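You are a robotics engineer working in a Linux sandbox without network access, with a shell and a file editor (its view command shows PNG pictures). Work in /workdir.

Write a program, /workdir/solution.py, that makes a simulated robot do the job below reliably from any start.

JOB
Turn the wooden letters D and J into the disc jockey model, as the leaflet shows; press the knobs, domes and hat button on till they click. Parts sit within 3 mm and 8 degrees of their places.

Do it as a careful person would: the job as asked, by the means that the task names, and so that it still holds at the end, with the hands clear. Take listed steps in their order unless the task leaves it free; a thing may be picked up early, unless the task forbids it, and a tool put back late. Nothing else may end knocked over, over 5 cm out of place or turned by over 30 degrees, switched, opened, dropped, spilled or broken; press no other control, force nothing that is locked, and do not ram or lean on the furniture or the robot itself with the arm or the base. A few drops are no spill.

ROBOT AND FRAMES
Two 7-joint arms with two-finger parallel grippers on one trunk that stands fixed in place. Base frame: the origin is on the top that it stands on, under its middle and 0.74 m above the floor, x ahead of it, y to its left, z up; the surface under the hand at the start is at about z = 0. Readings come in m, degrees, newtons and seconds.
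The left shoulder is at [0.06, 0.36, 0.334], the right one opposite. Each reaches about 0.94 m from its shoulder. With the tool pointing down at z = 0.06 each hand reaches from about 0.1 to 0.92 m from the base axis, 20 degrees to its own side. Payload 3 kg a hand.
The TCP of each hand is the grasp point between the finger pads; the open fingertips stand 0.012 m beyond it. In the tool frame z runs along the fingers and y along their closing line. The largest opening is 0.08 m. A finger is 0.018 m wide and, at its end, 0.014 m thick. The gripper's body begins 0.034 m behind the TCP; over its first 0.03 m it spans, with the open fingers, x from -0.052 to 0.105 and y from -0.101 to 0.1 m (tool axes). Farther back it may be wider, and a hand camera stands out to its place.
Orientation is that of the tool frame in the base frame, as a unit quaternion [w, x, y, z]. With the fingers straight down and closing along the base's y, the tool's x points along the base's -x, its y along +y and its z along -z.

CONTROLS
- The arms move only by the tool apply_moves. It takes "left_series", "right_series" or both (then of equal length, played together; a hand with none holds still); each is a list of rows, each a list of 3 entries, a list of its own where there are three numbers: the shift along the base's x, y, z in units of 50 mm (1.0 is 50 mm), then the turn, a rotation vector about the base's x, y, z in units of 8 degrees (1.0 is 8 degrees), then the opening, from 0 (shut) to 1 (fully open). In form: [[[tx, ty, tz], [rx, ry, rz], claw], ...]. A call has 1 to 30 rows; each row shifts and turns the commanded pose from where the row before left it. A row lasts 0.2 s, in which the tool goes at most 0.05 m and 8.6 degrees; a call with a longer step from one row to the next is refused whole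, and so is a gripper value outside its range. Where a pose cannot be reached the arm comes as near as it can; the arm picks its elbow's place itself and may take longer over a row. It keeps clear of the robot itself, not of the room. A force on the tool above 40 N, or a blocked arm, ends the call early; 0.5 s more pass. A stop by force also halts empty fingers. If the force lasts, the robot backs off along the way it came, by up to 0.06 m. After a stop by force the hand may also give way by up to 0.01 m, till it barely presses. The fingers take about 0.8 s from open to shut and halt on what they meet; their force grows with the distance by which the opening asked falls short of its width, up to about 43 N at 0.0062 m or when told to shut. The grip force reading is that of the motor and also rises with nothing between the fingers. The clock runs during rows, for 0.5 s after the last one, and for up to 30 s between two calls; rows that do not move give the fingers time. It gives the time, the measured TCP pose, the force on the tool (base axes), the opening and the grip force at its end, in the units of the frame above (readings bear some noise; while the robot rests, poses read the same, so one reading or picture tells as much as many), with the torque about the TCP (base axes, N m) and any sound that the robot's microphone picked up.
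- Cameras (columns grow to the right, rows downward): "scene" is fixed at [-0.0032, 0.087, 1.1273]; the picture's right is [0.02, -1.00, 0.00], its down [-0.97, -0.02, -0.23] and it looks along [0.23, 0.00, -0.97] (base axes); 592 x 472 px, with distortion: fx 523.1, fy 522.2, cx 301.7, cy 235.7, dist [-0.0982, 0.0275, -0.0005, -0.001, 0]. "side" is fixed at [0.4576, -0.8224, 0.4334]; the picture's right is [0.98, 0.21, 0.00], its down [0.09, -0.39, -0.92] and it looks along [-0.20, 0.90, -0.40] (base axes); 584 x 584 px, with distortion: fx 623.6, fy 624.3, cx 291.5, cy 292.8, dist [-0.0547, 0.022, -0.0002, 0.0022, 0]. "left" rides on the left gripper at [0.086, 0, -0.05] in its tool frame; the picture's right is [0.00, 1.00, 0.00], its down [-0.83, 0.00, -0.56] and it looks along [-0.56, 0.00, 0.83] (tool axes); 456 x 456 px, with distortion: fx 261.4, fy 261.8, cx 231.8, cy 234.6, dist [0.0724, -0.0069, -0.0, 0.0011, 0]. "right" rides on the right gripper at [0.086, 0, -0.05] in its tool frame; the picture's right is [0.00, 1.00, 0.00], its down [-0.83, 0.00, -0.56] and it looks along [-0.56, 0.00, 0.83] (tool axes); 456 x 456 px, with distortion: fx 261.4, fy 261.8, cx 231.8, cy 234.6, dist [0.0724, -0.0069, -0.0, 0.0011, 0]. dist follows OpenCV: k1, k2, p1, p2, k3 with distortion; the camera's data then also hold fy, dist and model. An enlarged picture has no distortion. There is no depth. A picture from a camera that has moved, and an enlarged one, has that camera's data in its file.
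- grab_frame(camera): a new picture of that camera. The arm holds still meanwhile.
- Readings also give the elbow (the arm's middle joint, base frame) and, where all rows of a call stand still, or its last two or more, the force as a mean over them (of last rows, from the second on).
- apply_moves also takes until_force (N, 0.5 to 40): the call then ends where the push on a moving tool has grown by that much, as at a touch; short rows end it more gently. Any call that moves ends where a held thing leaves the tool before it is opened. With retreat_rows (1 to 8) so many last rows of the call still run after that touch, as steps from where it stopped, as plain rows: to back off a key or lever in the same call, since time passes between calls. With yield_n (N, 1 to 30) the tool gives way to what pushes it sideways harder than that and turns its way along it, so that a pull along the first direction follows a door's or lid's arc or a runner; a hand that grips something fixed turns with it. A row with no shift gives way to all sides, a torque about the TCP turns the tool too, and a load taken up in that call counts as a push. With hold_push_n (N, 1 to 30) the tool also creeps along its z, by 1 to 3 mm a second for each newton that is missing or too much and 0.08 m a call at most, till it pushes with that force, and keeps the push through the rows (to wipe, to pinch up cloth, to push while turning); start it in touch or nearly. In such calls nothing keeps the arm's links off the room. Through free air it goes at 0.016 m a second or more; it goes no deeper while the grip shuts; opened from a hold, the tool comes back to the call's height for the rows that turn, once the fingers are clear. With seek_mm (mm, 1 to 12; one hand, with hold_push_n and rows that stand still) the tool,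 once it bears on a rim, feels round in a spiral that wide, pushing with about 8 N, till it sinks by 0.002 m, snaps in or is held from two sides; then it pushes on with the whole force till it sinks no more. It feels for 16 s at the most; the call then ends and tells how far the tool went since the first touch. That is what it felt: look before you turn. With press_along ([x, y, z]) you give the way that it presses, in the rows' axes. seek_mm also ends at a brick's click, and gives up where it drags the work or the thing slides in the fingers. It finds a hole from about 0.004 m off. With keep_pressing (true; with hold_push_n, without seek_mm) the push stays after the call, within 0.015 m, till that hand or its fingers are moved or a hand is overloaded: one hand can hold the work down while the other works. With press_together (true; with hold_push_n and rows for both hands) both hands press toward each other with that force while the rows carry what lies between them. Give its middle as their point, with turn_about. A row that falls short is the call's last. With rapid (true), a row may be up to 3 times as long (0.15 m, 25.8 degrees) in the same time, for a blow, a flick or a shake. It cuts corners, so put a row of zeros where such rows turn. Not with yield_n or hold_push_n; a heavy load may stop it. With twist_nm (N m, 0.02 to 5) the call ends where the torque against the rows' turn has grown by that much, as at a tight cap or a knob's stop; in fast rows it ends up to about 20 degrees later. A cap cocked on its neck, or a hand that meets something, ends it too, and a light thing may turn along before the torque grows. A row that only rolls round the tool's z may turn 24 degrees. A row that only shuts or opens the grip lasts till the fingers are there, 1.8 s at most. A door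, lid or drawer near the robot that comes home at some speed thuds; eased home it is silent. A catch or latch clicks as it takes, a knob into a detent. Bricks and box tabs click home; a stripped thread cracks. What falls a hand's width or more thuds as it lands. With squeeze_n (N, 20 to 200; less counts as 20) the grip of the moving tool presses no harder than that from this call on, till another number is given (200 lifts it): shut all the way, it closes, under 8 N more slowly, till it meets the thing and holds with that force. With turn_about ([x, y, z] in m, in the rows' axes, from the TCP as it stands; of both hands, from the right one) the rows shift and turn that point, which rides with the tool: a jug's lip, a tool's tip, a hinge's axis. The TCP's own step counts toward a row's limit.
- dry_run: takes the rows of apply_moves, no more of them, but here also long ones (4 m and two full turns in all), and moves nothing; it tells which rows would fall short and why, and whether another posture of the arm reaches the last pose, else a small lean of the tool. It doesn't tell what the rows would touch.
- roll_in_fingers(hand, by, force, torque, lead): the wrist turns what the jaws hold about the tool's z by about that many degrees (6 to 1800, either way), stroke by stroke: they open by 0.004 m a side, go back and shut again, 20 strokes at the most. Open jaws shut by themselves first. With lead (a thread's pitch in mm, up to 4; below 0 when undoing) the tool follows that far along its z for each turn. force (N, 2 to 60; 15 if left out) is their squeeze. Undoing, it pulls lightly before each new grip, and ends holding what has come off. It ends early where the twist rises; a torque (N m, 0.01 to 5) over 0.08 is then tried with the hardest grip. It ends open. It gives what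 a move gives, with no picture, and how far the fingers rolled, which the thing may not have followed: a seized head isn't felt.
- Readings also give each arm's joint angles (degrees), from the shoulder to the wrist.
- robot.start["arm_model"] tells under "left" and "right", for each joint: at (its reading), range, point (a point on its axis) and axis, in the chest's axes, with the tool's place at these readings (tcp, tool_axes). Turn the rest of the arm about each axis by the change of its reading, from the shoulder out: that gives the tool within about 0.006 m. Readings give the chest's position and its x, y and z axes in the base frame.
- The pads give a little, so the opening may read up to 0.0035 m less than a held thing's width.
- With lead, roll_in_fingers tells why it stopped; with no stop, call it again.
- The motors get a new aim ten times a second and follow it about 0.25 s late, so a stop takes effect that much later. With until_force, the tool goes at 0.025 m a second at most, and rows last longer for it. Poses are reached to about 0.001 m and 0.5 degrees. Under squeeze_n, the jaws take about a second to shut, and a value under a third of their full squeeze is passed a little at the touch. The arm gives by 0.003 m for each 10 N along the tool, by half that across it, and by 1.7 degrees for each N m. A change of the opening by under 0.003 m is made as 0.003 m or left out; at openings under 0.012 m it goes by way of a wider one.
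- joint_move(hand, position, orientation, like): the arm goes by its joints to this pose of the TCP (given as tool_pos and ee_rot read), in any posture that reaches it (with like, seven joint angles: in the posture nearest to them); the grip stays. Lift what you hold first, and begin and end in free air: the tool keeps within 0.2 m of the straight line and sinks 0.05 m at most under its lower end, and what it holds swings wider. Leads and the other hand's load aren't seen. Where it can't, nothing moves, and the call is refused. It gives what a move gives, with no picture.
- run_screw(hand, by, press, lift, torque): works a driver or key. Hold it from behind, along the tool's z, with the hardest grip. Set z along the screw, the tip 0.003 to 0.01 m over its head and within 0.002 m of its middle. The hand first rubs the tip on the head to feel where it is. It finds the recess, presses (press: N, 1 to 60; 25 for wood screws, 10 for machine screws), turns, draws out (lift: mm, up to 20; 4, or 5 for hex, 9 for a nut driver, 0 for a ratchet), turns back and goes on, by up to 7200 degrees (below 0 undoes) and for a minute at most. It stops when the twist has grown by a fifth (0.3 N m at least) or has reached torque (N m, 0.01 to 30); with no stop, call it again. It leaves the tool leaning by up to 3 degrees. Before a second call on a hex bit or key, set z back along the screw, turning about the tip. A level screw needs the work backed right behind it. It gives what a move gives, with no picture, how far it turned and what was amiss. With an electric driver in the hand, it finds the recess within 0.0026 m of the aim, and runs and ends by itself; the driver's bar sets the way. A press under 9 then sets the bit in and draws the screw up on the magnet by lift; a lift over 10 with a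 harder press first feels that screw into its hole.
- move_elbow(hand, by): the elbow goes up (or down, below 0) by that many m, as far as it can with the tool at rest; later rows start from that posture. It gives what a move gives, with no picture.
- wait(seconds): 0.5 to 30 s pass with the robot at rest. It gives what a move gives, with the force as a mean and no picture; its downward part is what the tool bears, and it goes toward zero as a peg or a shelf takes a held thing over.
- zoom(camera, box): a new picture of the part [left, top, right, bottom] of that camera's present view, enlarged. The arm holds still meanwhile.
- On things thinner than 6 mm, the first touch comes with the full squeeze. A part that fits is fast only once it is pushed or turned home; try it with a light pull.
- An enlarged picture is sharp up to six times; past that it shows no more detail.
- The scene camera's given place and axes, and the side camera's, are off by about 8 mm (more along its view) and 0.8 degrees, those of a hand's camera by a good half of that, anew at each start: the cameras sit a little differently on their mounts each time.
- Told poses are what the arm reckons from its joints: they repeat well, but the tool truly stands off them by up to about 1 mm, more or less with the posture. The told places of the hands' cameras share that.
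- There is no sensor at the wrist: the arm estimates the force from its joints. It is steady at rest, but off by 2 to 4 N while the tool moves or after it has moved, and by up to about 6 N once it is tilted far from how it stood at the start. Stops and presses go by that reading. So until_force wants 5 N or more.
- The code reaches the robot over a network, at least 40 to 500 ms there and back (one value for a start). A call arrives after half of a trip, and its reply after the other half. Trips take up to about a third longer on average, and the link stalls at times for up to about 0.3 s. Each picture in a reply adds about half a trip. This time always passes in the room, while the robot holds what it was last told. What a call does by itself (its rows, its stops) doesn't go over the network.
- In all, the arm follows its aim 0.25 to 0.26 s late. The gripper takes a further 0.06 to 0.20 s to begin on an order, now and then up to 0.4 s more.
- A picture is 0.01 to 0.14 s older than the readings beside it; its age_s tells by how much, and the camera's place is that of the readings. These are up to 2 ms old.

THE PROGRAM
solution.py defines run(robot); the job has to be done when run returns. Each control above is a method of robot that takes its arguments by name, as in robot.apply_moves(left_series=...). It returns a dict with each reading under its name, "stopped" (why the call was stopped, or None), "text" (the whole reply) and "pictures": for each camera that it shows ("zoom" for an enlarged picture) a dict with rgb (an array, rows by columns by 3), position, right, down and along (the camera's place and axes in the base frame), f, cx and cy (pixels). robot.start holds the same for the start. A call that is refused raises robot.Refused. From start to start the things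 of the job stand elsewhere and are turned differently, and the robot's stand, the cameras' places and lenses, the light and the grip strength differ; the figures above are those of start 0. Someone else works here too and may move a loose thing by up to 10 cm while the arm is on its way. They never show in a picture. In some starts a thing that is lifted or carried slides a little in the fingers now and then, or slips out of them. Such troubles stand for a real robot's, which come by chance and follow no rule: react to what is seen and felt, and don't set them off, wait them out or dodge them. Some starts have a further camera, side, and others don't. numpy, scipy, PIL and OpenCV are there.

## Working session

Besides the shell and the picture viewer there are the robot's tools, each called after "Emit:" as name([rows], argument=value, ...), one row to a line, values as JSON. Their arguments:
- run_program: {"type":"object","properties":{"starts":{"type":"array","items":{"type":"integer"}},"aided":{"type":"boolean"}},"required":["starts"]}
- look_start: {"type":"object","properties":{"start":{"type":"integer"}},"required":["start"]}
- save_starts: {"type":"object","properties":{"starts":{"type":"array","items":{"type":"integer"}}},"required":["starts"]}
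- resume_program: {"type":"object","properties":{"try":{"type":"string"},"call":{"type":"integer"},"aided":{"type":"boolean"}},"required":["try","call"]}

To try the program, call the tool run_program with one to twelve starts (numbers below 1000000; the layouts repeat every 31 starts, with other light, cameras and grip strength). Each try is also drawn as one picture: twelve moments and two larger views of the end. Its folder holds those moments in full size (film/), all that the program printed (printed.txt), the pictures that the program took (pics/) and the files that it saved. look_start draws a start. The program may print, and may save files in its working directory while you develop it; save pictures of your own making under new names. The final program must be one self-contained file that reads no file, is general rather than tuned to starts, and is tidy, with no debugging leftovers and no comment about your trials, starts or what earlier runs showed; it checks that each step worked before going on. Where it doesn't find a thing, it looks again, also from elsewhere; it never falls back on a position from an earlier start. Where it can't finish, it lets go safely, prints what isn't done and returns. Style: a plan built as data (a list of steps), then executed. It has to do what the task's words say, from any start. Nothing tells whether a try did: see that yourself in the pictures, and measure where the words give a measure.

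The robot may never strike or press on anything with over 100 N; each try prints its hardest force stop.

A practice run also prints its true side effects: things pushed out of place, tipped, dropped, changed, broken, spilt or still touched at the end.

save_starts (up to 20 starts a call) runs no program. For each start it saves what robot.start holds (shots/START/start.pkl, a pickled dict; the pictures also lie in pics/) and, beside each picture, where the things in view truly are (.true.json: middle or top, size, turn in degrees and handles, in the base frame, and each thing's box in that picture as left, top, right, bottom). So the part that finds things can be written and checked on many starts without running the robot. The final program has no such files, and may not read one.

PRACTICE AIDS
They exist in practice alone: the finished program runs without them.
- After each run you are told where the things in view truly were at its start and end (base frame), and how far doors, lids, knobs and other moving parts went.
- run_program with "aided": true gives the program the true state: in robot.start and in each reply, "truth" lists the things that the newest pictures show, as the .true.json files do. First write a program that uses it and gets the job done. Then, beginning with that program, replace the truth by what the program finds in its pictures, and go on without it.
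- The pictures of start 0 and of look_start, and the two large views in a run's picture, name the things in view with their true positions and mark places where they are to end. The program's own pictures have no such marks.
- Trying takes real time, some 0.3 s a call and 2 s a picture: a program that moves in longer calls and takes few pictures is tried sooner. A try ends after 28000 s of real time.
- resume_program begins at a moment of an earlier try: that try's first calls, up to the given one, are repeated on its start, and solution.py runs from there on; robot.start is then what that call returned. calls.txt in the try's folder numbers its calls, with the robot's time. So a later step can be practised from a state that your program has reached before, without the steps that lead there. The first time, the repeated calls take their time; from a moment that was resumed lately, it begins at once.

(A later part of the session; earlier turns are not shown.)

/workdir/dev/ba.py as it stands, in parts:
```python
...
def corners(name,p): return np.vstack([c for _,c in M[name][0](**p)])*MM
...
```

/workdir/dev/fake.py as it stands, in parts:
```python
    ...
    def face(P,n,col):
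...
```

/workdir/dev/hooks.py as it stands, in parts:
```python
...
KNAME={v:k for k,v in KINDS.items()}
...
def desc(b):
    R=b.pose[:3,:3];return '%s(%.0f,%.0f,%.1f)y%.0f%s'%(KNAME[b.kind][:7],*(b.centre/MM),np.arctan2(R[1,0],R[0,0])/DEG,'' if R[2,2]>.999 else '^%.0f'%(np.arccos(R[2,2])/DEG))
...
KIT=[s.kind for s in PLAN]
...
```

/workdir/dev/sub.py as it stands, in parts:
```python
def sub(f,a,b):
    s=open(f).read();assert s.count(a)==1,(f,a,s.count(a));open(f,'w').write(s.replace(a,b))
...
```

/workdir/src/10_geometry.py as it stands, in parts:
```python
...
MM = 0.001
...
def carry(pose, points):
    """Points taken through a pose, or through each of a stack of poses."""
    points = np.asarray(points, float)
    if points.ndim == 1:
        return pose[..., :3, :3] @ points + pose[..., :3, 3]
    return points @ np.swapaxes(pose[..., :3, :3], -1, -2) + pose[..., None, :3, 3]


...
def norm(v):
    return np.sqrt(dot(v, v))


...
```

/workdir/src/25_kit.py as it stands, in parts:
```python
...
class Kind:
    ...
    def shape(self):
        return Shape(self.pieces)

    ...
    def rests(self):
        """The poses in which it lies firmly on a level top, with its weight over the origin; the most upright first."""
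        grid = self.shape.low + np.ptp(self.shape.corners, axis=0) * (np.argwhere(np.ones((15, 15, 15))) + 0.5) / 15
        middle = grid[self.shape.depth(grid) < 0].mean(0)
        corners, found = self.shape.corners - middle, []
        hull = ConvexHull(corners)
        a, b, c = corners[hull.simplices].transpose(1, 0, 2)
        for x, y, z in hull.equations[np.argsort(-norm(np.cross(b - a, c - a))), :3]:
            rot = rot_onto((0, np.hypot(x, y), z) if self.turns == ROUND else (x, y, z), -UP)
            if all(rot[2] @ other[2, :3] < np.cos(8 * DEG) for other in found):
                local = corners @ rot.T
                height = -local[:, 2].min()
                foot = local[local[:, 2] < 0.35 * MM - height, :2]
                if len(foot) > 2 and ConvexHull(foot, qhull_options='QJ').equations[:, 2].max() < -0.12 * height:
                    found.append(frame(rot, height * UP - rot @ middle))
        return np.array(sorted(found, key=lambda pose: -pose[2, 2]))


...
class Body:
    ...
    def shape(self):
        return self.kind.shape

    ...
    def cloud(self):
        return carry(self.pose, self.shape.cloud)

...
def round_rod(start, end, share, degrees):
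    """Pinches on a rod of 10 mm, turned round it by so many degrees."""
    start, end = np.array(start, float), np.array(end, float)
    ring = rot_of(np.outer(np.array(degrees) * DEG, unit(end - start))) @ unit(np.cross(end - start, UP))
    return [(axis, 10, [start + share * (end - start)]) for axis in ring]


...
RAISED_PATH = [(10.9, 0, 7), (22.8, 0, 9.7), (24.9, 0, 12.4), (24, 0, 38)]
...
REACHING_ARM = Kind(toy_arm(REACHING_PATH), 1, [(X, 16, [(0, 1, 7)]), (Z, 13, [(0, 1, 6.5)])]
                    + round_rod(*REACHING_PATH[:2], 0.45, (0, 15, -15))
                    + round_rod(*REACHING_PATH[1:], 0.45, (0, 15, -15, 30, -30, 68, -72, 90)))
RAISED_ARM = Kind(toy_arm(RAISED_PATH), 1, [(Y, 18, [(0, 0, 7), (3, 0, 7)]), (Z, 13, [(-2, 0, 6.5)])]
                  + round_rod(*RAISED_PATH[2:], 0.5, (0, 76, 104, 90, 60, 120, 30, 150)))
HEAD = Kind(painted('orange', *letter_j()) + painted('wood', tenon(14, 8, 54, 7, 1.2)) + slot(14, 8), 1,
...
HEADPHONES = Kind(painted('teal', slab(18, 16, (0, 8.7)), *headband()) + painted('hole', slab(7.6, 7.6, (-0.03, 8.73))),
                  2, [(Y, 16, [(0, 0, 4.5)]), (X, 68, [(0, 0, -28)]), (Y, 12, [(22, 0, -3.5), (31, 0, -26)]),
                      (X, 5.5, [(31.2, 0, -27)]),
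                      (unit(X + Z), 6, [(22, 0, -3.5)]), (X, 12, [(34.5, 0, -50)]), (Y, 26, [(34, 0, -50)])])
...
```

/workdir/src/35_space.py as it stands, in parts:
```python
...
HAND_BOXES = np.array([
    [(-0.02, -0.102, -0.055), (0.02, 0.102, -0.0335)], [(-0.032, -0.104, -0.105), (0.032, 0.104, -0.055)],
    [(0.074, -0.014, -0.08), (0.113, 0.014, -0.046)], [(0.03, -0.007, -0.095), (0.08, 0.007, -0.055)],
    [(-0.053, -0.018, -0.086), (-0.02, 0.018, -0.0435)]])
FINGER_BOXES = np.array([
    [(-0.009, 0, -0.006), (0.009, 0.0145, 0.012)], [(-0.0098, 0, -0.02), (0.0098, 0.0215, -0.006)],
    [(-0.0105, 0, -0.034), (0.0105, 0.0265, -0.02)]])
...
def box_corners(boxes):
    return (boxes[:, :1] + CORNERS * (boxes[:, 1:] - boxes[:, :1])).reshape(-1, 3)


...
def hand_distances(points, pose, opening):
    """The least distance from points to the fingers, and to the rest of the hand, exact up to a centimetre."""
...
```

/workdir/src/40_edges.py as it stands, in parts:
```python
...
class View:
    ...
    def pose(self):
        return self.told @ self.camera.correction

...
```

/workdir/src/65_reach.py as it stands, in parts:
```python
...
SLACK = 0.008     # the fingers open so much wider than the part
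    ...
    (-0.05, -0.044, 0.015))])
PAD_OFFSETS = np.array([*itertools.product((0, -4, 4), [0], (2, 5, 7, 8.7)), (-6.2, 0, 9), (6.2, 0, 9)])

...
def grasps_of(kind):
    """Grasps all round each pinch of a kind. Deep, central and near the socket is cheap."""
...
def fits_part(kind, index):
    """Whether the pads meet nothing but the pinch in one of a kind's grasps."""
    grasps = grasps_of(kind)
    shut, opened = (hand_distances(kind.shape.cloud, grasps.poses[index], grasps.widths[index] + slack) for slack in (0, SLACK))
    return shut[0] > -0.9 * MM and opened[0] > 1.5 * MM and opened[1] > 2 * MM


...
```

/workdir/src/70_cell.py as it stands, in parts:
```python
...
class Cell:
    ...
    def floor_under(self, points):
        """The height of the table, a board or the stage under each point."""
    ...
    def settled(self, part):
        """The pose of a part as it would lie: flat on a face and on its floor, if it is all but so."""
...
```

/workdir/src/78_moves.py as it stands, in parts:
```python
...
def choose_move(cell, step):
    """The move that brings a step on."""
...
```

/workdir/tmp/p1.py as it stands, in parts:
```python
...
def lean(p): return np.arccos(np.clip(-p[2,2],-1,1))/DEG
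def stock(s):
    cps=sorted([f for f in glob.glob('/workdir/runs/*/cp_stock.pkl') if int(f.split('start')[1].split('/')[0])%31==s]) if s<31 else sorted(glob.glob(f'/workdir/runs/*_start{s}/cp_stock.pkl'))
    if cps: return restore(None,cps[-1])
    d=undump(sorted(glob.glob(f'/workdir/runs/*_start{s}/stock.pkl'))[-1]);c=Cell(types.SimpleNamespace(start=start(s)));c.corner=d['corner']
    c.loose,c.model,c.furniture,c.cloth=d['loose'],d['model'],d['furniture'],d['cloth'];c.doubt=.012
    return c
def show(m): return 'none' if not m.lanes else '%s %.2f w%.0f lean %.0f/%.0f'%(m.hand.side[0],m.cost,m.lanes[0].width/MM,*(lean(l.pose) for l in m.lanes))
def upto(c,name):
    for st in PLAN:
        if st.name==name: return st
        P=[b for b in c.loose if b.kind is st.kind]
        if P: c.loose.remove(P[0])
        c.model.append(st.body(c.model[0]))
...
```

```bash
cd /workdir && cat src/57_hull.py src/58_search.py; cat dev/hooks.py dev/build.sh dev/res.sh dev/e4.py dev/off.py dev/cmp.py tmp/p1.py
```

```text
# ----------------------------------------------------------------------------
# Finding painted things
# ----------------------------------------------------------------------------

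class Sight:
    """A view read for paints, with what is known already screened out."""
    STRIDE = 4

    def __init__(self, view, bodies, corner):
        self.view = view
        columns, rows = (np.arange(0, size, self.STRIDE) + 1.5 for size in view.size)
        rays = view.rays(np.stack(np.meshgrid(columns, rows), -1).reshape(-1, 2))
        cover, colour = np.full(len(rays), np.inf), np.full(len(rays), UNSEEN)
        for body in in_the_way(bodies + view.riders, view.eye, rays):
            depth, _, colours = trace_body(body, view.eye, rays)
            colour = np.where(depth < cover, colours if body.kind.pinches or body.kind.colour == WOOD else BACKDROP, colour)
            cover = np.minimum(cover, depth)
        centres, radii = np.float32(view.balls[:, :3] - view.eye), np.float32(view.balls[:, 3:])
        along = centres @ np.float32(unit(rays)).T
        hit = along > np.sqrt(np.maximum(dot(centres, centres)[:, None] - (radii + 0.012) ** 2, 0))
        arm = np.where(hit, along - radii / 2, np.inf).min(0, initial=np.inf) / norm(rays)
        colour[arm < cover], cover = BACKDROP, np.minimum(cover, arm)
        ground = corner - view.eye + rays * view.eye[2] / np.minimum(rays[:, 2:], -1e-3)
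        colour[np.isinf(cover) & np.any((ground[:, :2] < 0.005) | (ground[:, :2] > TABLE - 0.005), 1)] = BACKDROP
        self.cover = ndimage.minimum_filter(np.float32(cover).reshape(len(rows), -1), 3)
        colour = ndimage.minimum_filter(np.uint8(colour).reshape(len(rows), -1), 3)
        colour = colour.repeat(self.STRIDE, 0).repeat(self.STRIDE, 1)[:view.size[1], :view.size[0]]
        self.labels = view.labels.copy()
        self.labels[(view.labels == colour) & (colour != WOOD)] = UNSEEN
        self.labels[(colour == BACKDROP) & np.isin(view.labels, (WHITE, BLACK))] = BACKDROP

    def labels_at(self, points):
        pixels, depth = self.view.project(points)
        inside = self.view.holds(pixels) & (depth > 0.03)
        x, y = np.round(pixels[inside]).astype(int).T
        labels = np.full(len(points), UNSEEN)
        labels[inside] = np.where(depth[inside] < self.cover[y // self.STRIDE, x // self.STRIDE], self.labels[y, x], UNSEEN)
        return labels


@dataclass(eq=False)
class Blob:
    """A lump of space that shows one paint from every side."""
    colour: int
    points: np.ndarray
    volume: float

    @property
    def centre(self):
        return self.points.mean(0)

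    def may_be(self, kind):
        if self.colour == COLOUR_INDEX.get(kind.label):
            return 0.03 < self.volume / kind.volume < 1
        return kind.colour == self.colour and 0.2 < self.volume / kind.volume < 15


def solid_paints(sights, points):
    """For each point of a box-shaped grid, the paint that the views agree on; wood where they don't."""
    votes = np.zeros((UNSEEN + 1, len(points)), np.uint8)
    ends = box_corners(points[None, [0, -1]])
    for sight in sights:
        pixels, depth = sight.view.project(ends)
        if depth.min() < 0.03 or np.all((pixels.max(0) > 0) & (pixels.min(0) < sight.view.size)):
            alive = np.nonzero(votes[WOOD] < 3)[0]
            votes[sight.labels_at(points[alive]), alive] += 1
    paint, count = votes[:WOOD].argmax(0), votes[:WOOD].max(0)
    against = votes[WOOD] + votes[BACKDROP] * (paint < WHITE)
    return np.uint8(np.where((count >= 2) & (against <= count // 3) & (2 * count >= votes[:WOOD].sum(0)), paint, WOOD))


def find_blobs(sights, low, high, step):
    origin = np.asarray(low) + step / 2
    paints = np.full(np.ceil((high - origin) / step).astype(int), WOOD, np.uint8)
    for i, j in itertools.product(range(0, paints.shape[0], 40), range(0, paints.shape[1], 40)):
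        tile = paints[i:i + 40, j:j + 40]
        tile.flat = solid_paints(sights, origin + step * (np.argwhere(tile == WOOD) + (i, j, 0)))
    blobs = []
    for colour in np.unique(paints[paints != WOOD]):
        lumps = ndimage.label(paints == colour, np.ones((3, 3, 3)))[0]
        for index, box in enumerate(ndimage.find_objects(lumps), 1):
            cells = np.argwhere(lumps[box] == index) + [side.start for side in box]
            blobs.append(Blob(int(colour), origin + step * cells, len(cells) * step ** 3))
    return sorted(blobs, key=lambda blob: -blob.volume)


def spread_out(points, count):
    """Indices of points that lie as far apart as may be."""
    chosen, distance = [0], norm(points - points[0])
    for _ in range(min(count, len(points)) - 1):
        chosen.append(distance.argmax())
        distance = np.minimum(distance, norm(points - points[chosen[-1]]))
    return np.array(chosen)


class Outline:
    """A blob's paint in one view: samples of its border, and for each pixel the way to where the paint may be."""

    def __init__(self, sight, blob):
        self.view = view = sight.view
        pixels, depth = view.project(blob.points)
        self.scale = view.focal[0] * MM / max(depth.mean(), 0.03)
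        self.step = max(1.0, 0.6 * self.scale)
        self.origin = pixels.min(0) - 40 * self.scale
        shape = np.minimum((pixels.max(0) + 40 * self.scale - self.origin) / self.step, 500).astype(int)
        grid = self.origin + self.step * np.stack(np.indices(shape), -1)
        labels = sight.labels_at(view.eye + view.rays(grid.reshape(-1, 2)) * depth.mean()).reshape(shape)
        lumps = ndimage.label(ndimage.binary_opening(labels == blob.colour))[0]
        touched = lumps[self.cells(pixels)]
        own = np.isin(lumps, touched[touched > 0])
        border = grid[own & ~ndimage.binary_erosion(own)]
        self.border = border[spread_out(border, 36)] if len(border) > 12 else None
        self.border_terms = None if self.border is None else np.float32(np.c_[-2 * self.border, np.ones(len(self.border))])
        barred = (labels == WOOD) | ((labels == BACKDROP) & (blob.colour < WHITE))
        nearest = ndimage.distance_transform_edt(barred, return_distances=False, return_indices=True)
        self.pull = np.moveaxis(nearest - np.indices(shape), 0, -1) * self.step
        self.shape = shape

    def cells(self, pixels):
        return tuple(np.moveaxis(np.round((pixels - self.origin) / self.step).astype(int), -1, 0))

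    def misses(self, points):
        """For sets of model points: those that should move in the picture, and by how many pixels."""
        pixels = self.view.project(points)[0]
        outside = self.pull[self.cells(np.clip(pixels[:, :40], self.origin, self.origin + (self.shape - 1) * self.step))]
        nearest = np.argmin(self.border_terms @ np.float32([*np.moveaxis(pixels, -1, 0), dot(pixels, pixels)]).swapaxes(0, 1), -1)
        uncovered = self.border - np.take_along_axis(pixels, nearest[..., None], 1)
        return (np.concatenate([points[:, :40], np.take_along_axis(points, nearest[..., None], 1)], 1),
                np.concatenate([outside, uncovered], 1))


def guess_poses(kind, blob, outlines, count, rng):
    """Unlike poses in which a kind's paint fills the outlines, the likeliest first."""
    points, _, colours = kind.shape.skin
    paint = points[colours == blob.colour]
    paint, hull = paint[spread_out(paint, 120)], points[spread_out(points, 30)]
    ups = [up for up in itertools.product((0, 1, -1), repeat=3) if 0 < np.abs(up).sum() < 3]
    rots = np.concatenate([turn(2, np.arange(12) * 30 * DEG) @ rot_onto(up, UP) for up in ups])
    places = np.vstack([np.tile(blob.centre, (len(rots), 1)), rng.choice(blob.points, len(rots))])
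    rots = np.concatenate([rots, rots])
    poses = frame(rots, places - rots @ paint.mean(0))
    for width, keep in ((12, 432), (8, 300), (6, 200), (4, 150), (3, 120), (3, 100), (2, 80), (2, 80), (2, 80)):
        centres, cloud = carry(poses, paint.mean(0)), carry(poses, paint)
        square = np.diag([1 / (20 * MM)] * 3 + [1 / (25 * DEG)] * 3) ** 2 * 4
        slope, cost = 0, 0
        for outline in outlines:
            moving, offsets = outline.misses(cloud)
            size = norm(offsets) / outline.scale
            jacobian = motion_jacobian(outline.view, moving, unit(offsets), centres[:, None]) / outline.scale
            weighted = np.swapaxes(jacobian, 1, 2) / (width ** 2 + size ** 2)[:, None]
            square, slope = square + weighted @ jacobian, slope + weighted @ size[..., None]
            cost += np.log1p((size / width) ** 2).mean(-1) / len(outlines)
        poses = nudged(poses, 1.3 * np.linalg.solve(square, slope)[..., 0], centres)
        lowest = carry(poses, hull)[..., 2].min(-1)
        cost += np.log1p((np.minimum(lowest + 2 * MM, 0) / (8 * MM)) ** 2)
        order = np.argsort(cost)[:keep]
        poses, cost = poses[order], cost[order]
    chosen = []
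    for pose in poses[cost < cost[0] + 0.35]:
        if not any(alike(kind, pose, other, 4 * MM, 25 * DEG) for other in chosen):
            chosen.append(pose)
    return chosen[:count]


def alike(kind, a, b, distance, angle):
    shift, turned = gap(a @ kind.symmetries, b)
    return norm(carry(a, kind.shape.centre) - carry(b, kind.shape.centre)) < distance and turned.min() < angle


def colour_match(body, sights):
    """How well the pictures show the body's colours where they should, from 0 to 1; its small marks count, too."""
    points, normals, colours = body.shape.skin
    points, normals = carry(body.pose, points), normals @ body.pose[:3, :3].T
    likes, which = [np.zeros(0)], [np.zeros(0, int)]
    for sight in sights:
        rays = points - sight.view.eye
        seen = (dot(unit(rays), normals) < -0.25) & (colours != HOLE) & (sight.labels_at(points) != UNSEEN)
        seen[seen] = trace_body(body, sight.view.eye, rays[seen])[0] > 0.998
        if seen.any():
            rgb = sight.view.sample(sight.view.project(points[seen])[0][:, None])[:, 0]
            likes.append(likeness(shades(rgb), colours[seen], 1.5))
            which.append(colours[seen])
    likes, which = np.concatenate(likes), np.concatenate(which)
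    weights = np.bincount(which)[which] ** -0.5
    return likes @ weights / max(weights.sum(), 1e-6)


@dataclass
class Finding:
    body: Body
    fit: Fit
    colour: float

    @property
    def evidence(self):
        return self.fit.evidence * self.colour

    @property
    def plausible(self):
        return self.fit.share > 0.55 and self.colour > 0.5

    @property
    def convincing(self):
        return self.fit.share > 0.75 and self.colour > 0.6


def weigh(body, sights, known, prior=spread(4, 12)):
    """The body fitted to the sights, with how well they bear it out."""
    fit = fit_edges([(sight.view, [body]) for sight in sights], known, prior, (4, 2.5, 1.5, 0.8), 100, 0.6)
    return Finding(body.moved(fit.motion), fit, colour_match(body.moved(fit.motion), sights))


def look_alikes(body):
    """The body turned over and round about the middle of its paint."""
    points, _, colours = body.shape.skin
    paint = points[colours == body.kind.colour]
    turns = np.array([(0, 0, 0, 180, 0, 0), (0, 0, 0, 0, 180, 0)] + [(0, 0, 0, 0, 0, yaw) for yaw in (180, 90, -90)]) * DEG
    poses = body.pose @ nudged(np.eye(4), turns[:1 if body.kind.turns == ROUND else 5], (paint.min(0) + paint.max(0)) / 2)
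    return [Body(body.kind, pose) for pose in poses]


def best_first(findings):
    return sorted(findings, key=lambda finding: -finding.evidence)


def search(kinds, blob, sights, known, rng):
    """The ways in which any of the kinds may lie in a blob, the best first."""
    outlines = [outline for outline in (Outline(sight, blob) for sight in sights) if outline.border is not None]
    if len(outlines) < 2:
        return []
    findings = best_first(weigh(Body(kind, pose), sights, known)
                          for kind in kinds for pose in guess_poses(kind, blob, outlines, 24, rng))
    for _ in range(3):
        if findings[0].fit.share < 0.8:
            motions = nudged(np.eye(4), rng.normal(0, [1.5 * MM] * 3 + [12 * DEG] * 3, (12, 6)), blob.centre)
            findings = best_first(findings + [weigh(finding.body.moved(motion), sights, known)
                                              for finding, motion in zip(findings[:4] * 3, motions)])
    return best_first(findings + [weigh(body, sights, known) for body in look_alikes(findings[0].body)])


def rivalry(findings):
    """The evidence for the best other reading, as a share of that for the first."""
    best = findings[0]
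    rivals = [other.evidence for other in findings if other.body.kind is not best.body.kind
              or not alike(best.body.kind, other.body.pose, best.body.pose, 5 * MM, 25 * DEG)]
    return max(rivals, default=0) / max(best.evidence, 1e-6)


# ---- development hooks
import pickle,time,os,types,traceback
np.set_printoptions(suppress=True,linewidth=200,precision=3)
KINDS={k:v for k,v in globals().items() if isinstance(v,Kind)}
KNAME={v:k for k,v in KINDS.items()}
def pack(o):
    if isinstance(o,View): return dict(_='view',raw=o.raw,focal=o.focal,middle=o.middle,told=o.told,riders=pack(o.riders),balls=o.balls,cam=id(o.camera),corr=o.camera.correction,cov=o.camera.covariance,gain=o.camera.gain)
    if isinstance(o,Body): return dict(_='body',kind=KNAME[o.kind],pose=o.pose,step=o.step and o.step.name)
    if isinstance(o,Kind): return dict(_='kind',kind=KNAME[o])
    if isinstance(o,(list,tuple)): return [pack(x) for x in o]
    if isinstance(o,dict): return {k:pack(x) for k,x in o.items()}
    return o
def unbody(o):
    if isinstance(o,list): return [unbody(x) for x in o]
    return o and Body(KINDS[o['kind']],o['pose'],next((s for s in PLAN if s.name==o.get('step')),None))
def dump(name,**kw): pickle.dump(pack(kw),open(name+'.pkl','wb'))
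T0=time.time();CALLS=[0];CELL=[]
LOG=[None]
def say(*a):
    if LOG[0] is None: LOG[0]=open('log.txt','a') if '/runs/' in os.getcwd() else __import__('sys').stdout
    print('[%4.0f|%4.0f|%4.0f|%d]'%(CELL[0].reply['time'],time.time()-T0,time.process_time(),CALLS[0]),*a,flush=True,file=LOG[0])
def desc(b):
    R=b.pose[:3,:3];return '%s(%.0f,%.0f,%.1f)y%.0f%s'%(KNAME[b.kind][:7],*(b.centre/MM),np.arctan2(R[1,0],R[0,0])/DEG,'' if R[2,2]>.999 else '^%.0f'%(np.arccos(R[2,2])/DEG))
def diff(a,b,axes=np.eye(3)):
    return '%s mm %s deg'%(((b[:3,3]-a[:3,3])@axes/MM).round(2),(vector_of(b[:3,:3]@a[:3,:3].T)@axes/DEG).round(1))
_init=Cell.__init__
def init(self,robot): _init(self,robot);CELL[:]=[self]
Cell.__init__=init
_call=Cell.call
def call(self,name,**kw):
    try: r=_call(self,name,**kw)
    except self.robot.Refused as e: say('   refused',name,str(e)[:90]);raise
    CALLS[0]+=1;return r
Cell.call=call
def checkpoint(c,name):
    if not os.path.exists('start.pkl'): pickle.dump(c.start0 if hasattr(c,'start0') else c.robot.start,open('start.pkl','wb'))
    dump('cp_'+name,calls=CALLS[0],clicked=[s.name for s,v in c.clicked.items() if v],reply={k:v for k,v in c.reply.items() if k!='pictures'},corner=c.corner,doubt=c.doubt,cloth=c.cloth,furniture=c.furniture,model=c.model,loose=c.loose,
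         hands=[dict(cam=vars(h.camera),offsets=np.array(h.offsets),asked=h.asked_opening,parked=h.parked,drift=h.drift,load=h.load,width=h.load_width) for h in c.hands])
def restore(robot,path):
    d=pickle.load(open(path,'rb'));st=pickle.load(open(os.path.dirname(path)+'/start.pkl','rb'))
    c=Cell(types.SimpleNamespace(start=st));c.start0=st;CALLS[0]=d['calls']
    if robot: c.robot=robot
    c.reply=d['reply'];c.corner,c.doubt,c.cloth=d['corner'],d['doubt'],d['cloth'];c.furniture,c.model,c.loose=(unbody(d[k]) for k in ('furniture','model','loose'))
    c.clicked={s:s.name in d.get('clicked',[s.name]) for s in PLAN}
    for h,s in zip(c.hands,d['hands']):
        h.calibrated=True
        vars(h.camera).update(s['cam']);h.offsets=list(s['offsets']);h.asked_opening,h.parked,h.drift,h.load,h.load_width=s['asked'],s['parked'],s['drift'],unbody(s['load']),s['width']
    return c
KIT=[s.kind for s in PLAN]
KEPT=[0]
def keep(view,bodies,others):
    if '/runs/' not in os.getcwd(): return
    im=np.clip(view.rgb,0,255).astype('u1').copy()
    for b in bodies:
        e=visible_edges(view,b,[o for o in list(bodies)+list(others) if o is not b],300)
        for p in view.project(carry(b.pose,e.points(b.shape)))[0]: cv2.circle(im,tuple(np.round(p*8).astype(int)),7,(255,0,0) if b.kind is HEADPHONES else (0,255,255),-1,cv2.LINE_AA,3)
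    os.makedirs('ov',exist_ok=True);KEPT[0]+=1
    cv2.imwrite('ov/%04d_%d.jpg'%(CALLS[0],KEPT[0]),im[...,::-1],[1,85])
    pickle.dump(pack(dict(view=view,bodies=list(bodies),others=list(others))),open('ov/%04d_%d.pkl'%(CALLS[0],KEPT[0]),'wb'))
def sounds(c): return [l for l in c.reply['text'].split('\n') if not l.startswith(('left','right','chest','time','stopped'))]
def resumed(robot):
    r=open('/workdir/tmp/resume.txt').read().split()
    return r and restore(robot,'/workdir/runs/%s/cp_%s.pkl'%tuple(r[:2]))
#!/bin/bash
# build.sh dev [files] -> development solution.py (with hooks, #F lines dropped); build.sh -> final program (#D lines dropped)
cd /workdir
if [ $# = 0 ]; then cat src/[1-9]*.py | grep -v '#D$' | sed 's/  #F$//' > solution.py
else shift; : > tmp/resume.txt; cat src/[1-9]*.py dev/hooks.py "$@" | grep -v '#F$' > solution.py; fi
python -c "compile(open('/workdir/solution.py').read(),'s','exec')" && wc -l solution.py
#!/bin/bash
# res.sh run_dir checkpoint [files]: prepares a resume and prints the call number
cd /workdir; a=$1; b=$2; shift; shift; dev/build.sh dev "$@"; echo $a $b > tmp/resume.txt; python -c "import pickle;print('call',pickle.load(open('runs/$a/cp_$b.pkl','rb'))['calls'])"
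ALLVIEWS=[]
_snap=Hand.snap
def snap(self,box):
    v=_snap(self,box);ALLVIEWS.append(v);return v
Hand.snap=snap
def run(robot):
    c=Cell(robot);attempt(c,'find',clear_up)
    print('missing',[KNAME[k] for k in c.missing()],'looks',len(ALLVIEWS)-40,'cpu %.0f'%time.process_time())
    dump('stock',views=ALLVIEWS[8:40],close=ALLVIEWS[40:],calib=ALLVIEWS[:8],loose=c.loose,model=c.model,furniture=c.furniture,cloth=c.cloth,corner=c.corner)
    checkpoint(c,'stock')
"""offline helper: from off import *  (all of src + hooks)"""
import sys;sys.path.insert(0,'/workdir/dev')
import load
from load import *
_s=open('/workdir/dev/hooks.py').read().replace("KINDS={k:v for k,v in globals().items() if isinstance(v,Kind)}","")
exec(_s,vars(load))
from load import *
"""python dev/cmp.py run starts... : found parts against the truth"""
import sys;sys.path.insert(0,'/workdir/dev')
from load import *
def cmp(s,bodies):
    out=[];used=[]
    for name,L in truth(s).items():
        if name not in TN: continue
        for t in L:
            c=[b for b in bodies if b.kind is TN[name]]
            if not c: out.append('NO '+name);continue
            b=min(c,key=lambda b:norm(b.centre-t['centre']));e=(b.centre-t['centre'])/MM;R=b.pose[:3,:3];tilt=np.arccos(R[2,2])/DEG
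            dy=(np.arctan2(R[1,0],R[0,0])/DEG-t['yaw']+180/b.kind.turns)%(360/b.kind.turns)-180/b.kind.turns
            if norm(e)>2.5 or abs(tilt-t['tilt'])>3 or (abs(dy)>4 and b.kind.turns<3 and tilt<30): out.append('%s e%s tilt %.0f/%s dyaw %.0f'%(name,e.round(1),tilt,t['tilt'],dy))
    return out
if __name__=='__main__':
  for s in map(int,sys.argv[2:]):
    d=undump(f'/workdir/runs/{sys.argv[1]}_start{s}/stock.pkl');print(s,cmp(s%31,d['loose']+d['model']),[desc(b)[:60] for b in d['loose'] if b.kind in(KNOB,DOME,BUTTON) and (b.pose[2,2]<.995 or b.cloud[:,2].min()>.008)])
import sys;sys.path.insert(0,'/workdir/dev')
from off import *
def lean(p): return np.arccos(np.clip(-p[2,2],-1,1))/DEG
def stock(s):
    cps=sorted([f for f in glob.glob('/workdir/runs/*/cp_stock.pkl') if int(f.split('start')[1].split('/')[0])%31==s]) if s<31 else sorted(glob.glob(f'/workdir/runs/*_start{s}/cp_stock.pkl'))
    if cps: return restore(None,cps[-1])
    d=undump(sorted(glob.glob(f'/workdir/runs/*_start{s}/stock.pkl'))[-1]);c=Cell(types.SimpleNamespace(start=start(s)));c.corner=d['corner']
    c.loose,c.model,c.furniture,c.cloth=d['loose'],d['model'],d['furniture'],d['cloth'];c.doubt=.012
    return c
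def show(m): return 'none' if not m.lanes else '%s %.2f w%.0f lean %.0f/%.0f'%(m.hand.side[0],m.cost,m.lanes[0].width/MM,*(lean(l.pose) for l in m.lanes))
def upto(c,name):
    for st in PLAN:
        if st.name==name: return st
        P=[b for b in c.loose if b.kind is st.kind]
        if P: c.loose.remove(P[0])
        c.model.append(st.body(c.model[0]))
if __name__=='__main__':
  for a in sys.argv[1:]:
    s=int(a);c=stock(s);T0=time.time();out=[]
    for st in PLAN:
        t0=time.time();txt='';bad=False;part=None
        if not any(b.kind is st.kind for b in c.loose): out.append('  %s MISSING'%st.name)
        else:
          for k in range(5):
            try: m=choose_move(c,st)
            except Setback: txt+=' NONE '+' '.join(desc(b) for b in c.loose if b.kind is st.kind);bad=True;c.loose.remove([b for b in c.loose if b.kind is st.kind][0]);break
            txt+=' | '+desc(m.part)+' '+show(m);c.loose.remove(m.part);bad|=m.cost>3 or not m.direct
            if m.direct: break
            c.loose.append(m.lanes[1].part)
          if bad or len(sys.argv)==2: out.append('  %-14s %s  %.0fs'%(st.name,txt,time.time()-t0))
        c.model.append(st.body(c.model[0]))
    print('layout',s,'%.0fs'%(time.time()-T0));print('\n'.join(out),flush=True)
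```

```bash
cd /workdir && cat tmp/p2.py | head -40; cat > tmp/p3.py <<'EOF'
import sys;sys.path.insert(0,'/workdir/tmp')
from p1 import *
print(np.round(RAISED_ARM.rests[:,2],3));print(np.round(REACHING_ARM.rests[:,2],3))
for s in range(31):
    try: c=stock(s)
    except Exception as e: print(s,'no');continue
    o=[]
    for k in (RAISED_ARM,REACHING_ARM,HEADPHONES):
      for b in c.loose:
        if b.kind is k: o.append('%s up%s z%.1f'%(desc(b).split('y')[0],b.pose[2,:3].round(2),(b.cloud[:,2]-c.floor_under(b.cloud)).min()/MM))
    print(s,*o)
EOF
OMP_NUM_THREADS=1 python tmp/p3.py
```

```text
import sys;sys.path.insert(0,'/workdir/tmp')
from p1 import *
from collections import defaultdict
def feas(site,g):
    """0 sieve,1 hand,2 arm,3 ok"""
    best=0
    for j in np.argsort(site.costs[g])[:6]:
        if not np.isfinite(site.costs[g,j]): break
        best=max(best,1)
        if np.isfinite(site.check_hand((g,j))):
            best=2
            if np.isfinite(site.check_arm((g,j))): return 3
    return best
for a in sys.argv[1:]:
    s,name=a.split(':');c=stock(int(s));st=upto(c,name);G=grasps_of(st.kind)
    fit=np.array([fits_part(st.kind,i) for i in range(len(G.costs))])
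    for part in [b for b in c.loose if b.kind is st.kind]:
      print(a,desc(part),'grasps',len(fit),'fit',fit.sum())
      for h in c.hands:
        A=Site(h,part,c.settled(part)@part.kind.symmetries,G,False);B=Site(h,part,st.goals(c.model[0]),G,True)
        R=defaultdict(list)
        for g in np.nonzero(fit&np.isfinite(A.costs.min(1)))[0][:400]:
            fa=feas(A,g);R[(G.groups[g]//48,round(lean(A.poses[A.best(g)])),round(lean(B.poses[g,0])))].append((fa,feas(B,g)))
        print(' ',h.side,'; '.join('p%d %d/%d %s'%(*k,sorted(set(v))[-2:]) for k,v in R.items()).replace(', ',''))
[[-0.284  0.     0.959  0.002]
 [-0.239  0.971  0.025  0.011]
 [-0.239 -0.971  0.025  0.011]
 [ 0.724  0.    -0.69   0.015]]
[[-0.     0.004  1.     0.   ]
 [-0.918  0.395  0.     0.011]
 [ 0.95  -0.312 -0.     0.01 ]
 [ 0.     0.028 -1.     0.013]]
0 RAISED_(486,-145,8.6) up[-0.19  0.98  0.01] z0.2 REACHIN(206,-285,11.9) up[0.   0.01 1.  ] z-0.7 HEADPHO(428,-323,13.2) up[-0.   -1.    0.02] z-0.3
1 RAISED_(221,-44,8.6) up[-0.2   0.98  0.01] z0.2 REACHIN(258,-524,12.1) up[-0.01  0.    1.  ] z-0.5 HEADPHO(367,-614,27.3) up[-0.   -0.76  0.65] z-0.7
2 RAISED_(118,-96,7.9) up[-0.2   0.98  0.01] z-0.5 REACHIN(206,-286,12.2) up[-0.  0.  1.] z-0.3 HEADPHO(326,-48,23.8) up[ 0.01 -0.89  0.45] z0.2
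3 RAISED_(424,-245,25.0) up[-0.34 -0.    0.94] z-1.7 REACHIN(255,-336,12.3) up[-0.  0.  1.] z-0.3 HEADPHO(548,-322,10.0) up[-0.    1.   -0.08] z-1.3
4 RAISED_(76,-152,7.7) up[-0.21  0.98  0.01] z-0.8 REACHIN(254,-456,12.6) up[ 0.01 -0.    1.  ] z0.0 HEADPHO(361,-299,17.2) up[-0.    1.   -0.08] z0.1
5 RAISED_(503,-256,8.3) up[-0.2  -0.98  0.01] z-0.2 REACHIN(255,-237,11.9) up[-0.01  0.01  1.  ] z-0.8 HEADPHO(524,-192,10.7) up[-0.    1.   -0.08] z-0.5
6 RAISED_(528,-254,7.9) up[-0.2   0.98  0.02] z-0.7 REACHIN(255,-335,11.8) up[-0.01  0.01  1.  ] z-0.7 HEADPHO(399,-402,20.1) up[0.08 0.98 0.19] z-0.2
7 RAISED_(572,-312,8.3) up[-0.19  0.98  0.01] z-0.2 REACHIN(256,-436,12.3) up[-0.01  0.01  1.  ] z-0.2 HEADPHO(353,-305,16.9) up[ 0.    1.   -0.08] z-0.3
8 RAISED_(87,115,8.4) up[-0.2   0.98  0.01] z-0.1 REACHIN(140,-125,5.3) up[-0.03  0.01  1.  ] z-1.5 HEADPHO(381,-214,27.9) up[-0.09  0.83  0.56] z-1.0
9 RAISED_(182,-59,7.7) up[-0.19  0.98 -0.  ] z-0.7 REACHIN(260,-556,11.0) up[0.02 0.03 1.  ] z-1.1 HEADPHO(433,-522,39.0) up[ 0.   -0.43  0.9 ] z-0.7
10 RAISED_(300,-94,18.0) up[-0.48  0.55  0.68] z-1.2 HEADPHO(419,-188,16.8) up[ 0.    1.   -0.08] z-0.4
11 RAISED_(408,-186,8.6) up[-0.18 -0.98 -0.01] z0.4 REACHIN(276,-447,13.9) up[-0.02  0.    1.  ] z1.1 HEADPHO(369,-511,28.0) up[-0.   0.8  0.6] z1.1
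12 RAISED_(520,-207,8.8) up[-0.2   0.98  0.01] z0.5 REACHIN(214,-330,11.1) up[0.23 0.08 0.97] z0.6 HEADPHO(390,-280,36.7) up[-0.   -0.63  0.78] z-0.1
13 RAISED_(333,-46,7.9) up[-0.2   0.98  0.01] z-0.6 REACHIN(270,-287,12.1) up[-0.01 -0.01  1.  ] z-0.7 HEADPHO(514,-356,9.5) up[ 0.    1.   -0.08] z-1.9
14 RAISED_(450,-80,25.2) up[-0.35  0.01  0.94] z-1.6 REACHIN(253,-224,12.5) up[-0.02  0.02  1.  ] z-0.1 HEADPHO(486,-171,38.9) up[-0.09 -0.    1.  ] z-0.2
15 RAISED_(241,141,8.7) up[-0.19  0.98  0.01] z0.2 REACHIN(240,-129,12.1) up[ 0. -0.  1.] z-0.6 HEADPHO(437,-124,39.6) up[-0.   -0.38  0.93] z-0.5
16 RAISED_(380,-351,8.2) up[-0.2  -0.98  0.  ] z-0.2 REACHIN(271,-309,12.1) up[0. 0. 1.] z-0.4 HEADPHO(481,-198,15.7) up[-0.09 -1.   -0.03] z0.1
17 RAISED_(367,96,8.3) up[-0.19 -0.98  0.01] z-0.1 REACHIN(259,-174,9.6) up[-0.3   0.02  0.95] z-0.8 HEADPHO(454,-115,40.8) up[0.   0.2  0.98] z-0.6
18 RAISED_(438,-10,7.9) up[-0.2   0.98  0.01] z-0.6 REACHIN(151,-221,6.6) up[ 0.   -0.01  1.  ] z-0.3 HEADPHO(456,-130,16.1) up[-0.    1.   -0.08] z-1.1
19 RAISED_(469,-339,25.1) up[-0.35 -0.01  0.94] z-1.7 REACHIN(255,-535,12.7) up[-0.01 -0.    1.  ] z-0.0 HEADPHO(362,-598,25.0) up[-0.09  0.92  0.37] z0.3
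20 RAISED_(621,-206,8.8) up[-0.2   0.98  0.  ] z0.4 REACHIN(186,-250,12.7) up[0. 0. 1.] z0.3 HEADPHO(461,-80,29.1) up[-0.    0.72  0.69] z0.2
21 RAISED_(477,-321,8.1) up[-0.15 -0.99 -0.01] z-0.3 REACHIN(255,-286,12.6) up[-0.01  0.    1.  ] z-0.0 HEADPHO(421,-318,20.7) up[-0.09 -0.98  0.2 ] z-0.2
22 RAISED_(301,-319,21.6) up[-0.62 -0.    0.79] z-0.9 REACHIN(256,-535,12.0) up[-0. -0.  1.] z-0.6 HEADPHO(378,-508,16.5) up[-0.    1.   -0.09] z-0.6
23 RAISED_(265,-120,27.4) up[-0.07  0.    1.  ] z-0.3 REACHIN(205,-286,12.6) up[-0.01  0.01  1.  ] z0.1 HEADPHO(407,-170,15.4) up[-0.09  1.   -0.02] z-0.4
24 RAISED_(319,-481,19.8) up[-0.44  0.    0.9 ] z-1.6 REACHIN(240,-426,11.6) up[-0.01  0.01  1.  ] z-0.9 HEADPHO(389,-412,37.9) up[ 0.   -0.53  0.85] z-0.6
25
26 RAISED_(472,-204,8.9) up[-0.19  0.98  0.  ] z-0.4 REACHIN(205,-335,13.5) up[-0.01 -0.01  1.  ] z0.6 HEADPHO(523,-235,11.3) up[ 0.   -1.   -0.09] z0.2
27 RAISED_(334,-154,25.0) up[-0.35  0.01  0.94] z-1.8 REACHIN(256,-336,12.4) up[-0.    0.01  1.  ] z-0.2 HEADPHO(524,-293,10.7) up[-0.    1.   -0.08] z-0.5
28 RAISED_(350,-19,7.1) up[-0.19  0.98  0.  ] z-1.3 REACHIN(204,-286,12.2) up[0.01 0.   1.  ] z-0.3 HEADPHO(425,-198,38.8) up[-0.09 -0.    1.  ] z-0.3
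29 RAISED_(285,-111,25.2) up[-0.34  0.01  0.94] z-1.5 REACHIN(266,-293,12.3) up[-0. -0.  1.] z-0.3 HEADPHO(468,-175,17.2) up[ 0.    1.   -0.09] z0.1
30 RAISED_(295,79,19.8) up[-0.35 -0.    0.94] z-1.0 REACHIN(96,-124,6.8) up[-0.  0.  1.] z0.3 HEADPHO(463,-34,15.9) up[ 0.09  1.   -0.03] z0.1
```

```bash
cd /workdir && cat dev/sub.py && cat > /tmp/ed.py <<'EOF'
from sub import *
sub('src/25_kit.py','''        hull = ConvexHull(corners)
        a, b, c = corners[hull.simplices].transpose(1, 0, 2)
        for x, y, z in hull.equations[np.argsort(-norm(np.cross(b - a, c - a))), :3]:
''','''        for x, y, z, _ in sorted(ConvexHull(corners).equations, key=lambda face: -face[3]):
''')
sub('src/25_kit.py','''+ round_rod(*RAISED_PATH[2:], 0.5, (0, 76, 104, 90, 60, 120, 30, 150)))''','''+ round_rod(*RAISED_PATH[2:], 0.5, (0, 79, 101, 90, 60, 120, 30, 150)))''')
sub('src/65_reach.py','''(-6.2, 0, 9), (6.2, 0, 9)])''','''*itertools.product((-6, 6), [0], (7.5, 9))])''')
EOF
PYTHONPATH=dev python /tmp/ed.py; cat > tmp/p4.py <<'EOF'
"""p4.py 'step name' layouts...: plan one step"""
import sys;sys.path.insert(0,'/workdir/tmp')
from p1 import *
name=sys.argv[1]
for a in sys.argv[2:]:
    s=int(a);c=stock(s);st=upto(c,name);t0=time.time();txt=''
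    for k in range(4):
        try: m=choose_move(c,st)
        except Setback: txt+=' NONE '+' '.join(desc(b) for b in c.loose if b.kind is st.kind);break
        txt+=' | '+desc(m.part)+' '+show(m);c.loose.remove(m.part)
        if m.direct: break
        c.loose.append(m.lanes[1].part)
    print(s,txt,'%.0fs'%(time.time()-t0),flush=True)
EOF
export OMP_NUM_THREADS=1; python -c "
import sys;sys.path.insert(0,'dev')
from off import *
for k in dict.fromkeys(KIT): print(KNAME[k],np.round(k.rests[:,2,:3],2).tolist())"
(python tmp/p4.py 'raised arm' 0 1 2 4 5 6 7 8 9 11 > /tmp/o1 &  python tmp/p4.py 'raised arm' 12 13 15 16 17 18 20 21 26 28 > /tmp/o2; wait); cat /tmp/o1 /tmp/o2
```

```text
def sub(f,a,b):
    s=open(f).read();assert s.count(a)==1,(f,a,s.count(a));open(f,'w').write(s.replace(a,b))
def between_(f,a,b,new):
    s=open(f).read();i=s.index(a);j=s.index(b,i) if b else len(s);open(f,'w').write(s[:i]+new+s[j:])
LEG [[0.0, 0.0, 1.0], [-0.0, -1.0, 0.0]]
DESK [[0.0, 0.0, 1.0], [-0.0, 1.0, 0.0], [-0.0, -1.0, 0.0], [-0.0, -0.0, -1.0]]
RECORD [[0.0, 0.0, 1.0], [-0.0, -1.0, 0.0], [-0.0, -0.0, -1.0]]
MIXER [[0.0, 0.0, 1.0], [-1.0, 0.0, 0.0], [1.0, 0.0, 0.0], [-0.0, 1.0, 0.0], [-0.0, -1.0, 0.0], [-0.49, 0.0, -0.87], [0.49, 0.0, -0.87]]
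KNOB [[0.0, 0.0, 1.0], [-0.0, -1.0, 0.0], [-0.0, -0.0, -1.0]]
TROUSERS [[0.0, 0.0, 1.0], [-1.0, 0.0, 0.0], [1.0, 0.0, 0.0], [0.0, 1.0, -0.0], [0.0, -1.0, -0.0]]
SHIRT [[0.0, 0.0, 1.0], [0.0, 1.0, 0.0], [-0.0, -1.0, 0.0]]
REACHING_ARM [[-0.0, 0.0, 1.0], [-0.92, 0.4, 0.0], [0.95, -0.31, -0.0], [0.0, 0.03, -1.0]]
RAISED_ARM [[-0.28, 0.0, 0.96], [-0.19, -0.98, 0.0], [-0.19, 0.98, 0.0], [0.72, 0.0, -0.69]]
HEAD [[0.0, 0.0, 1.0], [0.0, 1.0, 0.0], [0.0, -1.0, 0.0], [-1.0, 0.0, 0.0], [0.95, 0.0, -0.32], [-0.38, 0.0, -0.93]]
HAT [[0.0, 0.0, 1.0], [-0.0, 1.0, 0.0], [-0.0, -1.0, 0.0], [-0.8, 0.0, -0.6], [0.8, 0.0, -0.6]]
HEADPHONES [[0.0, 1.0, -0.08], [0.0, -1.0, -0.08], [-0.95, 0.0, -0.31], [0.95, 0.0, -0.31], [-0.0, -0.0, -1.0]]
BUTTON [[0.0, 0.0, 1.0], [-0.0, -1.0, 0.0], [-0.0, -0.0, -1.0]]
SPEAKER [[0.0, 0.0, 1.0], [0.0, 1.0, 0.0], [0.0, -1.0, 0.0], [1.0, 0.0, 0.0], [-1.0, 0.0, 0.0], [-0.0, 0.4, -0.92], [-0.0, -0.4, -0.92], [-0.37, 0.0, -0.93], [0.37, 0.0, -0.93]]
DOME [[0.0, 0.0, 1.0], [-0.0, -1.0, 0.0], [-0.0, -0.0, -1.0]]
0  NONE RAISED_(486,-145,8.6)y-124^90 9s
1  NONE RAISED_(221,-44,8.6)y-174^90 9s
2  NONE RAISED_(118,-96,7.9)y-75^90 21s
4  NONE RAISED_(76,-152,7.7)y-173^89 41s
5  | RAISED_(503,-256,8.3)y-93^90 r 5.07 w10 lean 15/75 5s
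6  | RAISED_(528,-254,7.9)y-158^89 l 2.24 w13 lean 4/4 | RAISED_(380,487,8.6)y-169^90 l 4.41 w10 lean 0/90 6s
7  NONE RAISED_(572,-312,8.3)y164^89 7s
8  NONE RAISED_(87,115,8.4)y-82^89 11s
9  NONE RAISED_(182,-59,7.7)y-131^90 19s
11  NONE RAISED_(408,-186,8.6)y19^90 7s
12  NONE RAISED_(520,-207,8.8)y-172^90 14s
13  | RAISED_(333,-46,7.9)y-130^89 l 3.94 w10 lean 0/90 1s
15  NONE RAISED_(241,141,8.7)y102^89 17s
16  NONE RAISED_(380,-351,8.2)y161^90 8s
17  NONE RAISED_(367,96,8.3)y-30^90 11s
18  NONE RAISED_(438,-10,7.9)y-158^89 16s
20  NONE RAISED_(621,-206,8.8)y114^90 7s
21  NONE RAISED_(477,-321,8.1)y-18^90 26s
26  | RAISED_(472,-204,8.9)y-89^90 l 3.63 w10 lean 30/60 4s
28  | RAISED_(350,-19,7.1)y127^90 l 1.48 w13 lean 34/34 | RAISED_(303,427,14.6)y161^90 l 7.48 w10 lean 0/90 9s
```

```bash
cd /workdir && cat > tmp/p5.py <<'EOF'
import sys;sys.path.insert(0,'/workdir/tmp')
from p1 import *
c=stock(18);st=upto(c,'raised arm');G=grasps_of(st.kind);part=[b for b in c.loose if b.kind is st.kind][0];h=c.hands[1]
P=c.settled(part);print(P.round(4))
for i in range(len(G.costs)):
    pi=G.groups[i]//48
    if pi in (3,4):
        T=P@G.poses[i]
        if 25<lean(T)<50 and lean(G.poses[i])<65 and abs(T[2,1])<.05 and T[2,0]>0:
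            w=G.widths[i]
            tips=box_corners(FINGER_BOXES[:1])+Y*(w+SLACK)/2;tips=carry(T,np.vstack([tips,tips*[1,-1,1]]))
            if tips[:,2].min()>-.001:
              print(i,pi,round(lean(T)),round(lean(G.poses[i])),PAD_OFFSETS[i%len(PAD_OFFSETS)],'tip %.1f'%(tips[:,2].min()/MM),'hand %.1f'%(carry(T,box_corners(HAND_BOXES))[:,2].min()/MM),fits_part(st.kind,i),np.round([np.array(hand_distances(st.kind.shape.cloud,G.poses[i],w+s))/MM for s in (0,SLACK)],1).tolist())
EOF
OMP_NUM_THREADS=1 python tmp/p5.py
```

```text
[[-0.906 -0.176 -0.384  0.457]
 [-0.377 -0.073  0.923 -0.027]
 [-0.191  0.982  0.     0.01 ]
 [ 0.     0.     0.     1.   ]]
4343 4 45 45 [-4.   0.   8.7] tip -0.2 hand 8.0 False [[0.0, 10.0], [0.3, 10.0]]
4348 4 45 45 [-6.   0.   7.5] tip 0.4 hand 8.5 False [[-0.9, 10.0], [-1.1, 10.0]]
4349 4 45 45 [-6.  0.  9.] tip 1.4 hand 9.6 False [[-0.7, 10.0], [-0.7, 10.0]]
4375 4 30 60 [-4.   0.   8.7] tip 0.3 hand 26.4 False [[-0.8, 10.0], [-0.9, 10.0]]
4380 4 30 60 [-6.   0.   7.5] tip 0.3 hand 26.4 False [[-2.4, 10.0], [-2.4, 10.0]]
4381 4 30 60 [-6.  0.  9.] tip 1.6 hand 27.7 False [[-1.9, 10.0], [-2.0, 10.0]]
```

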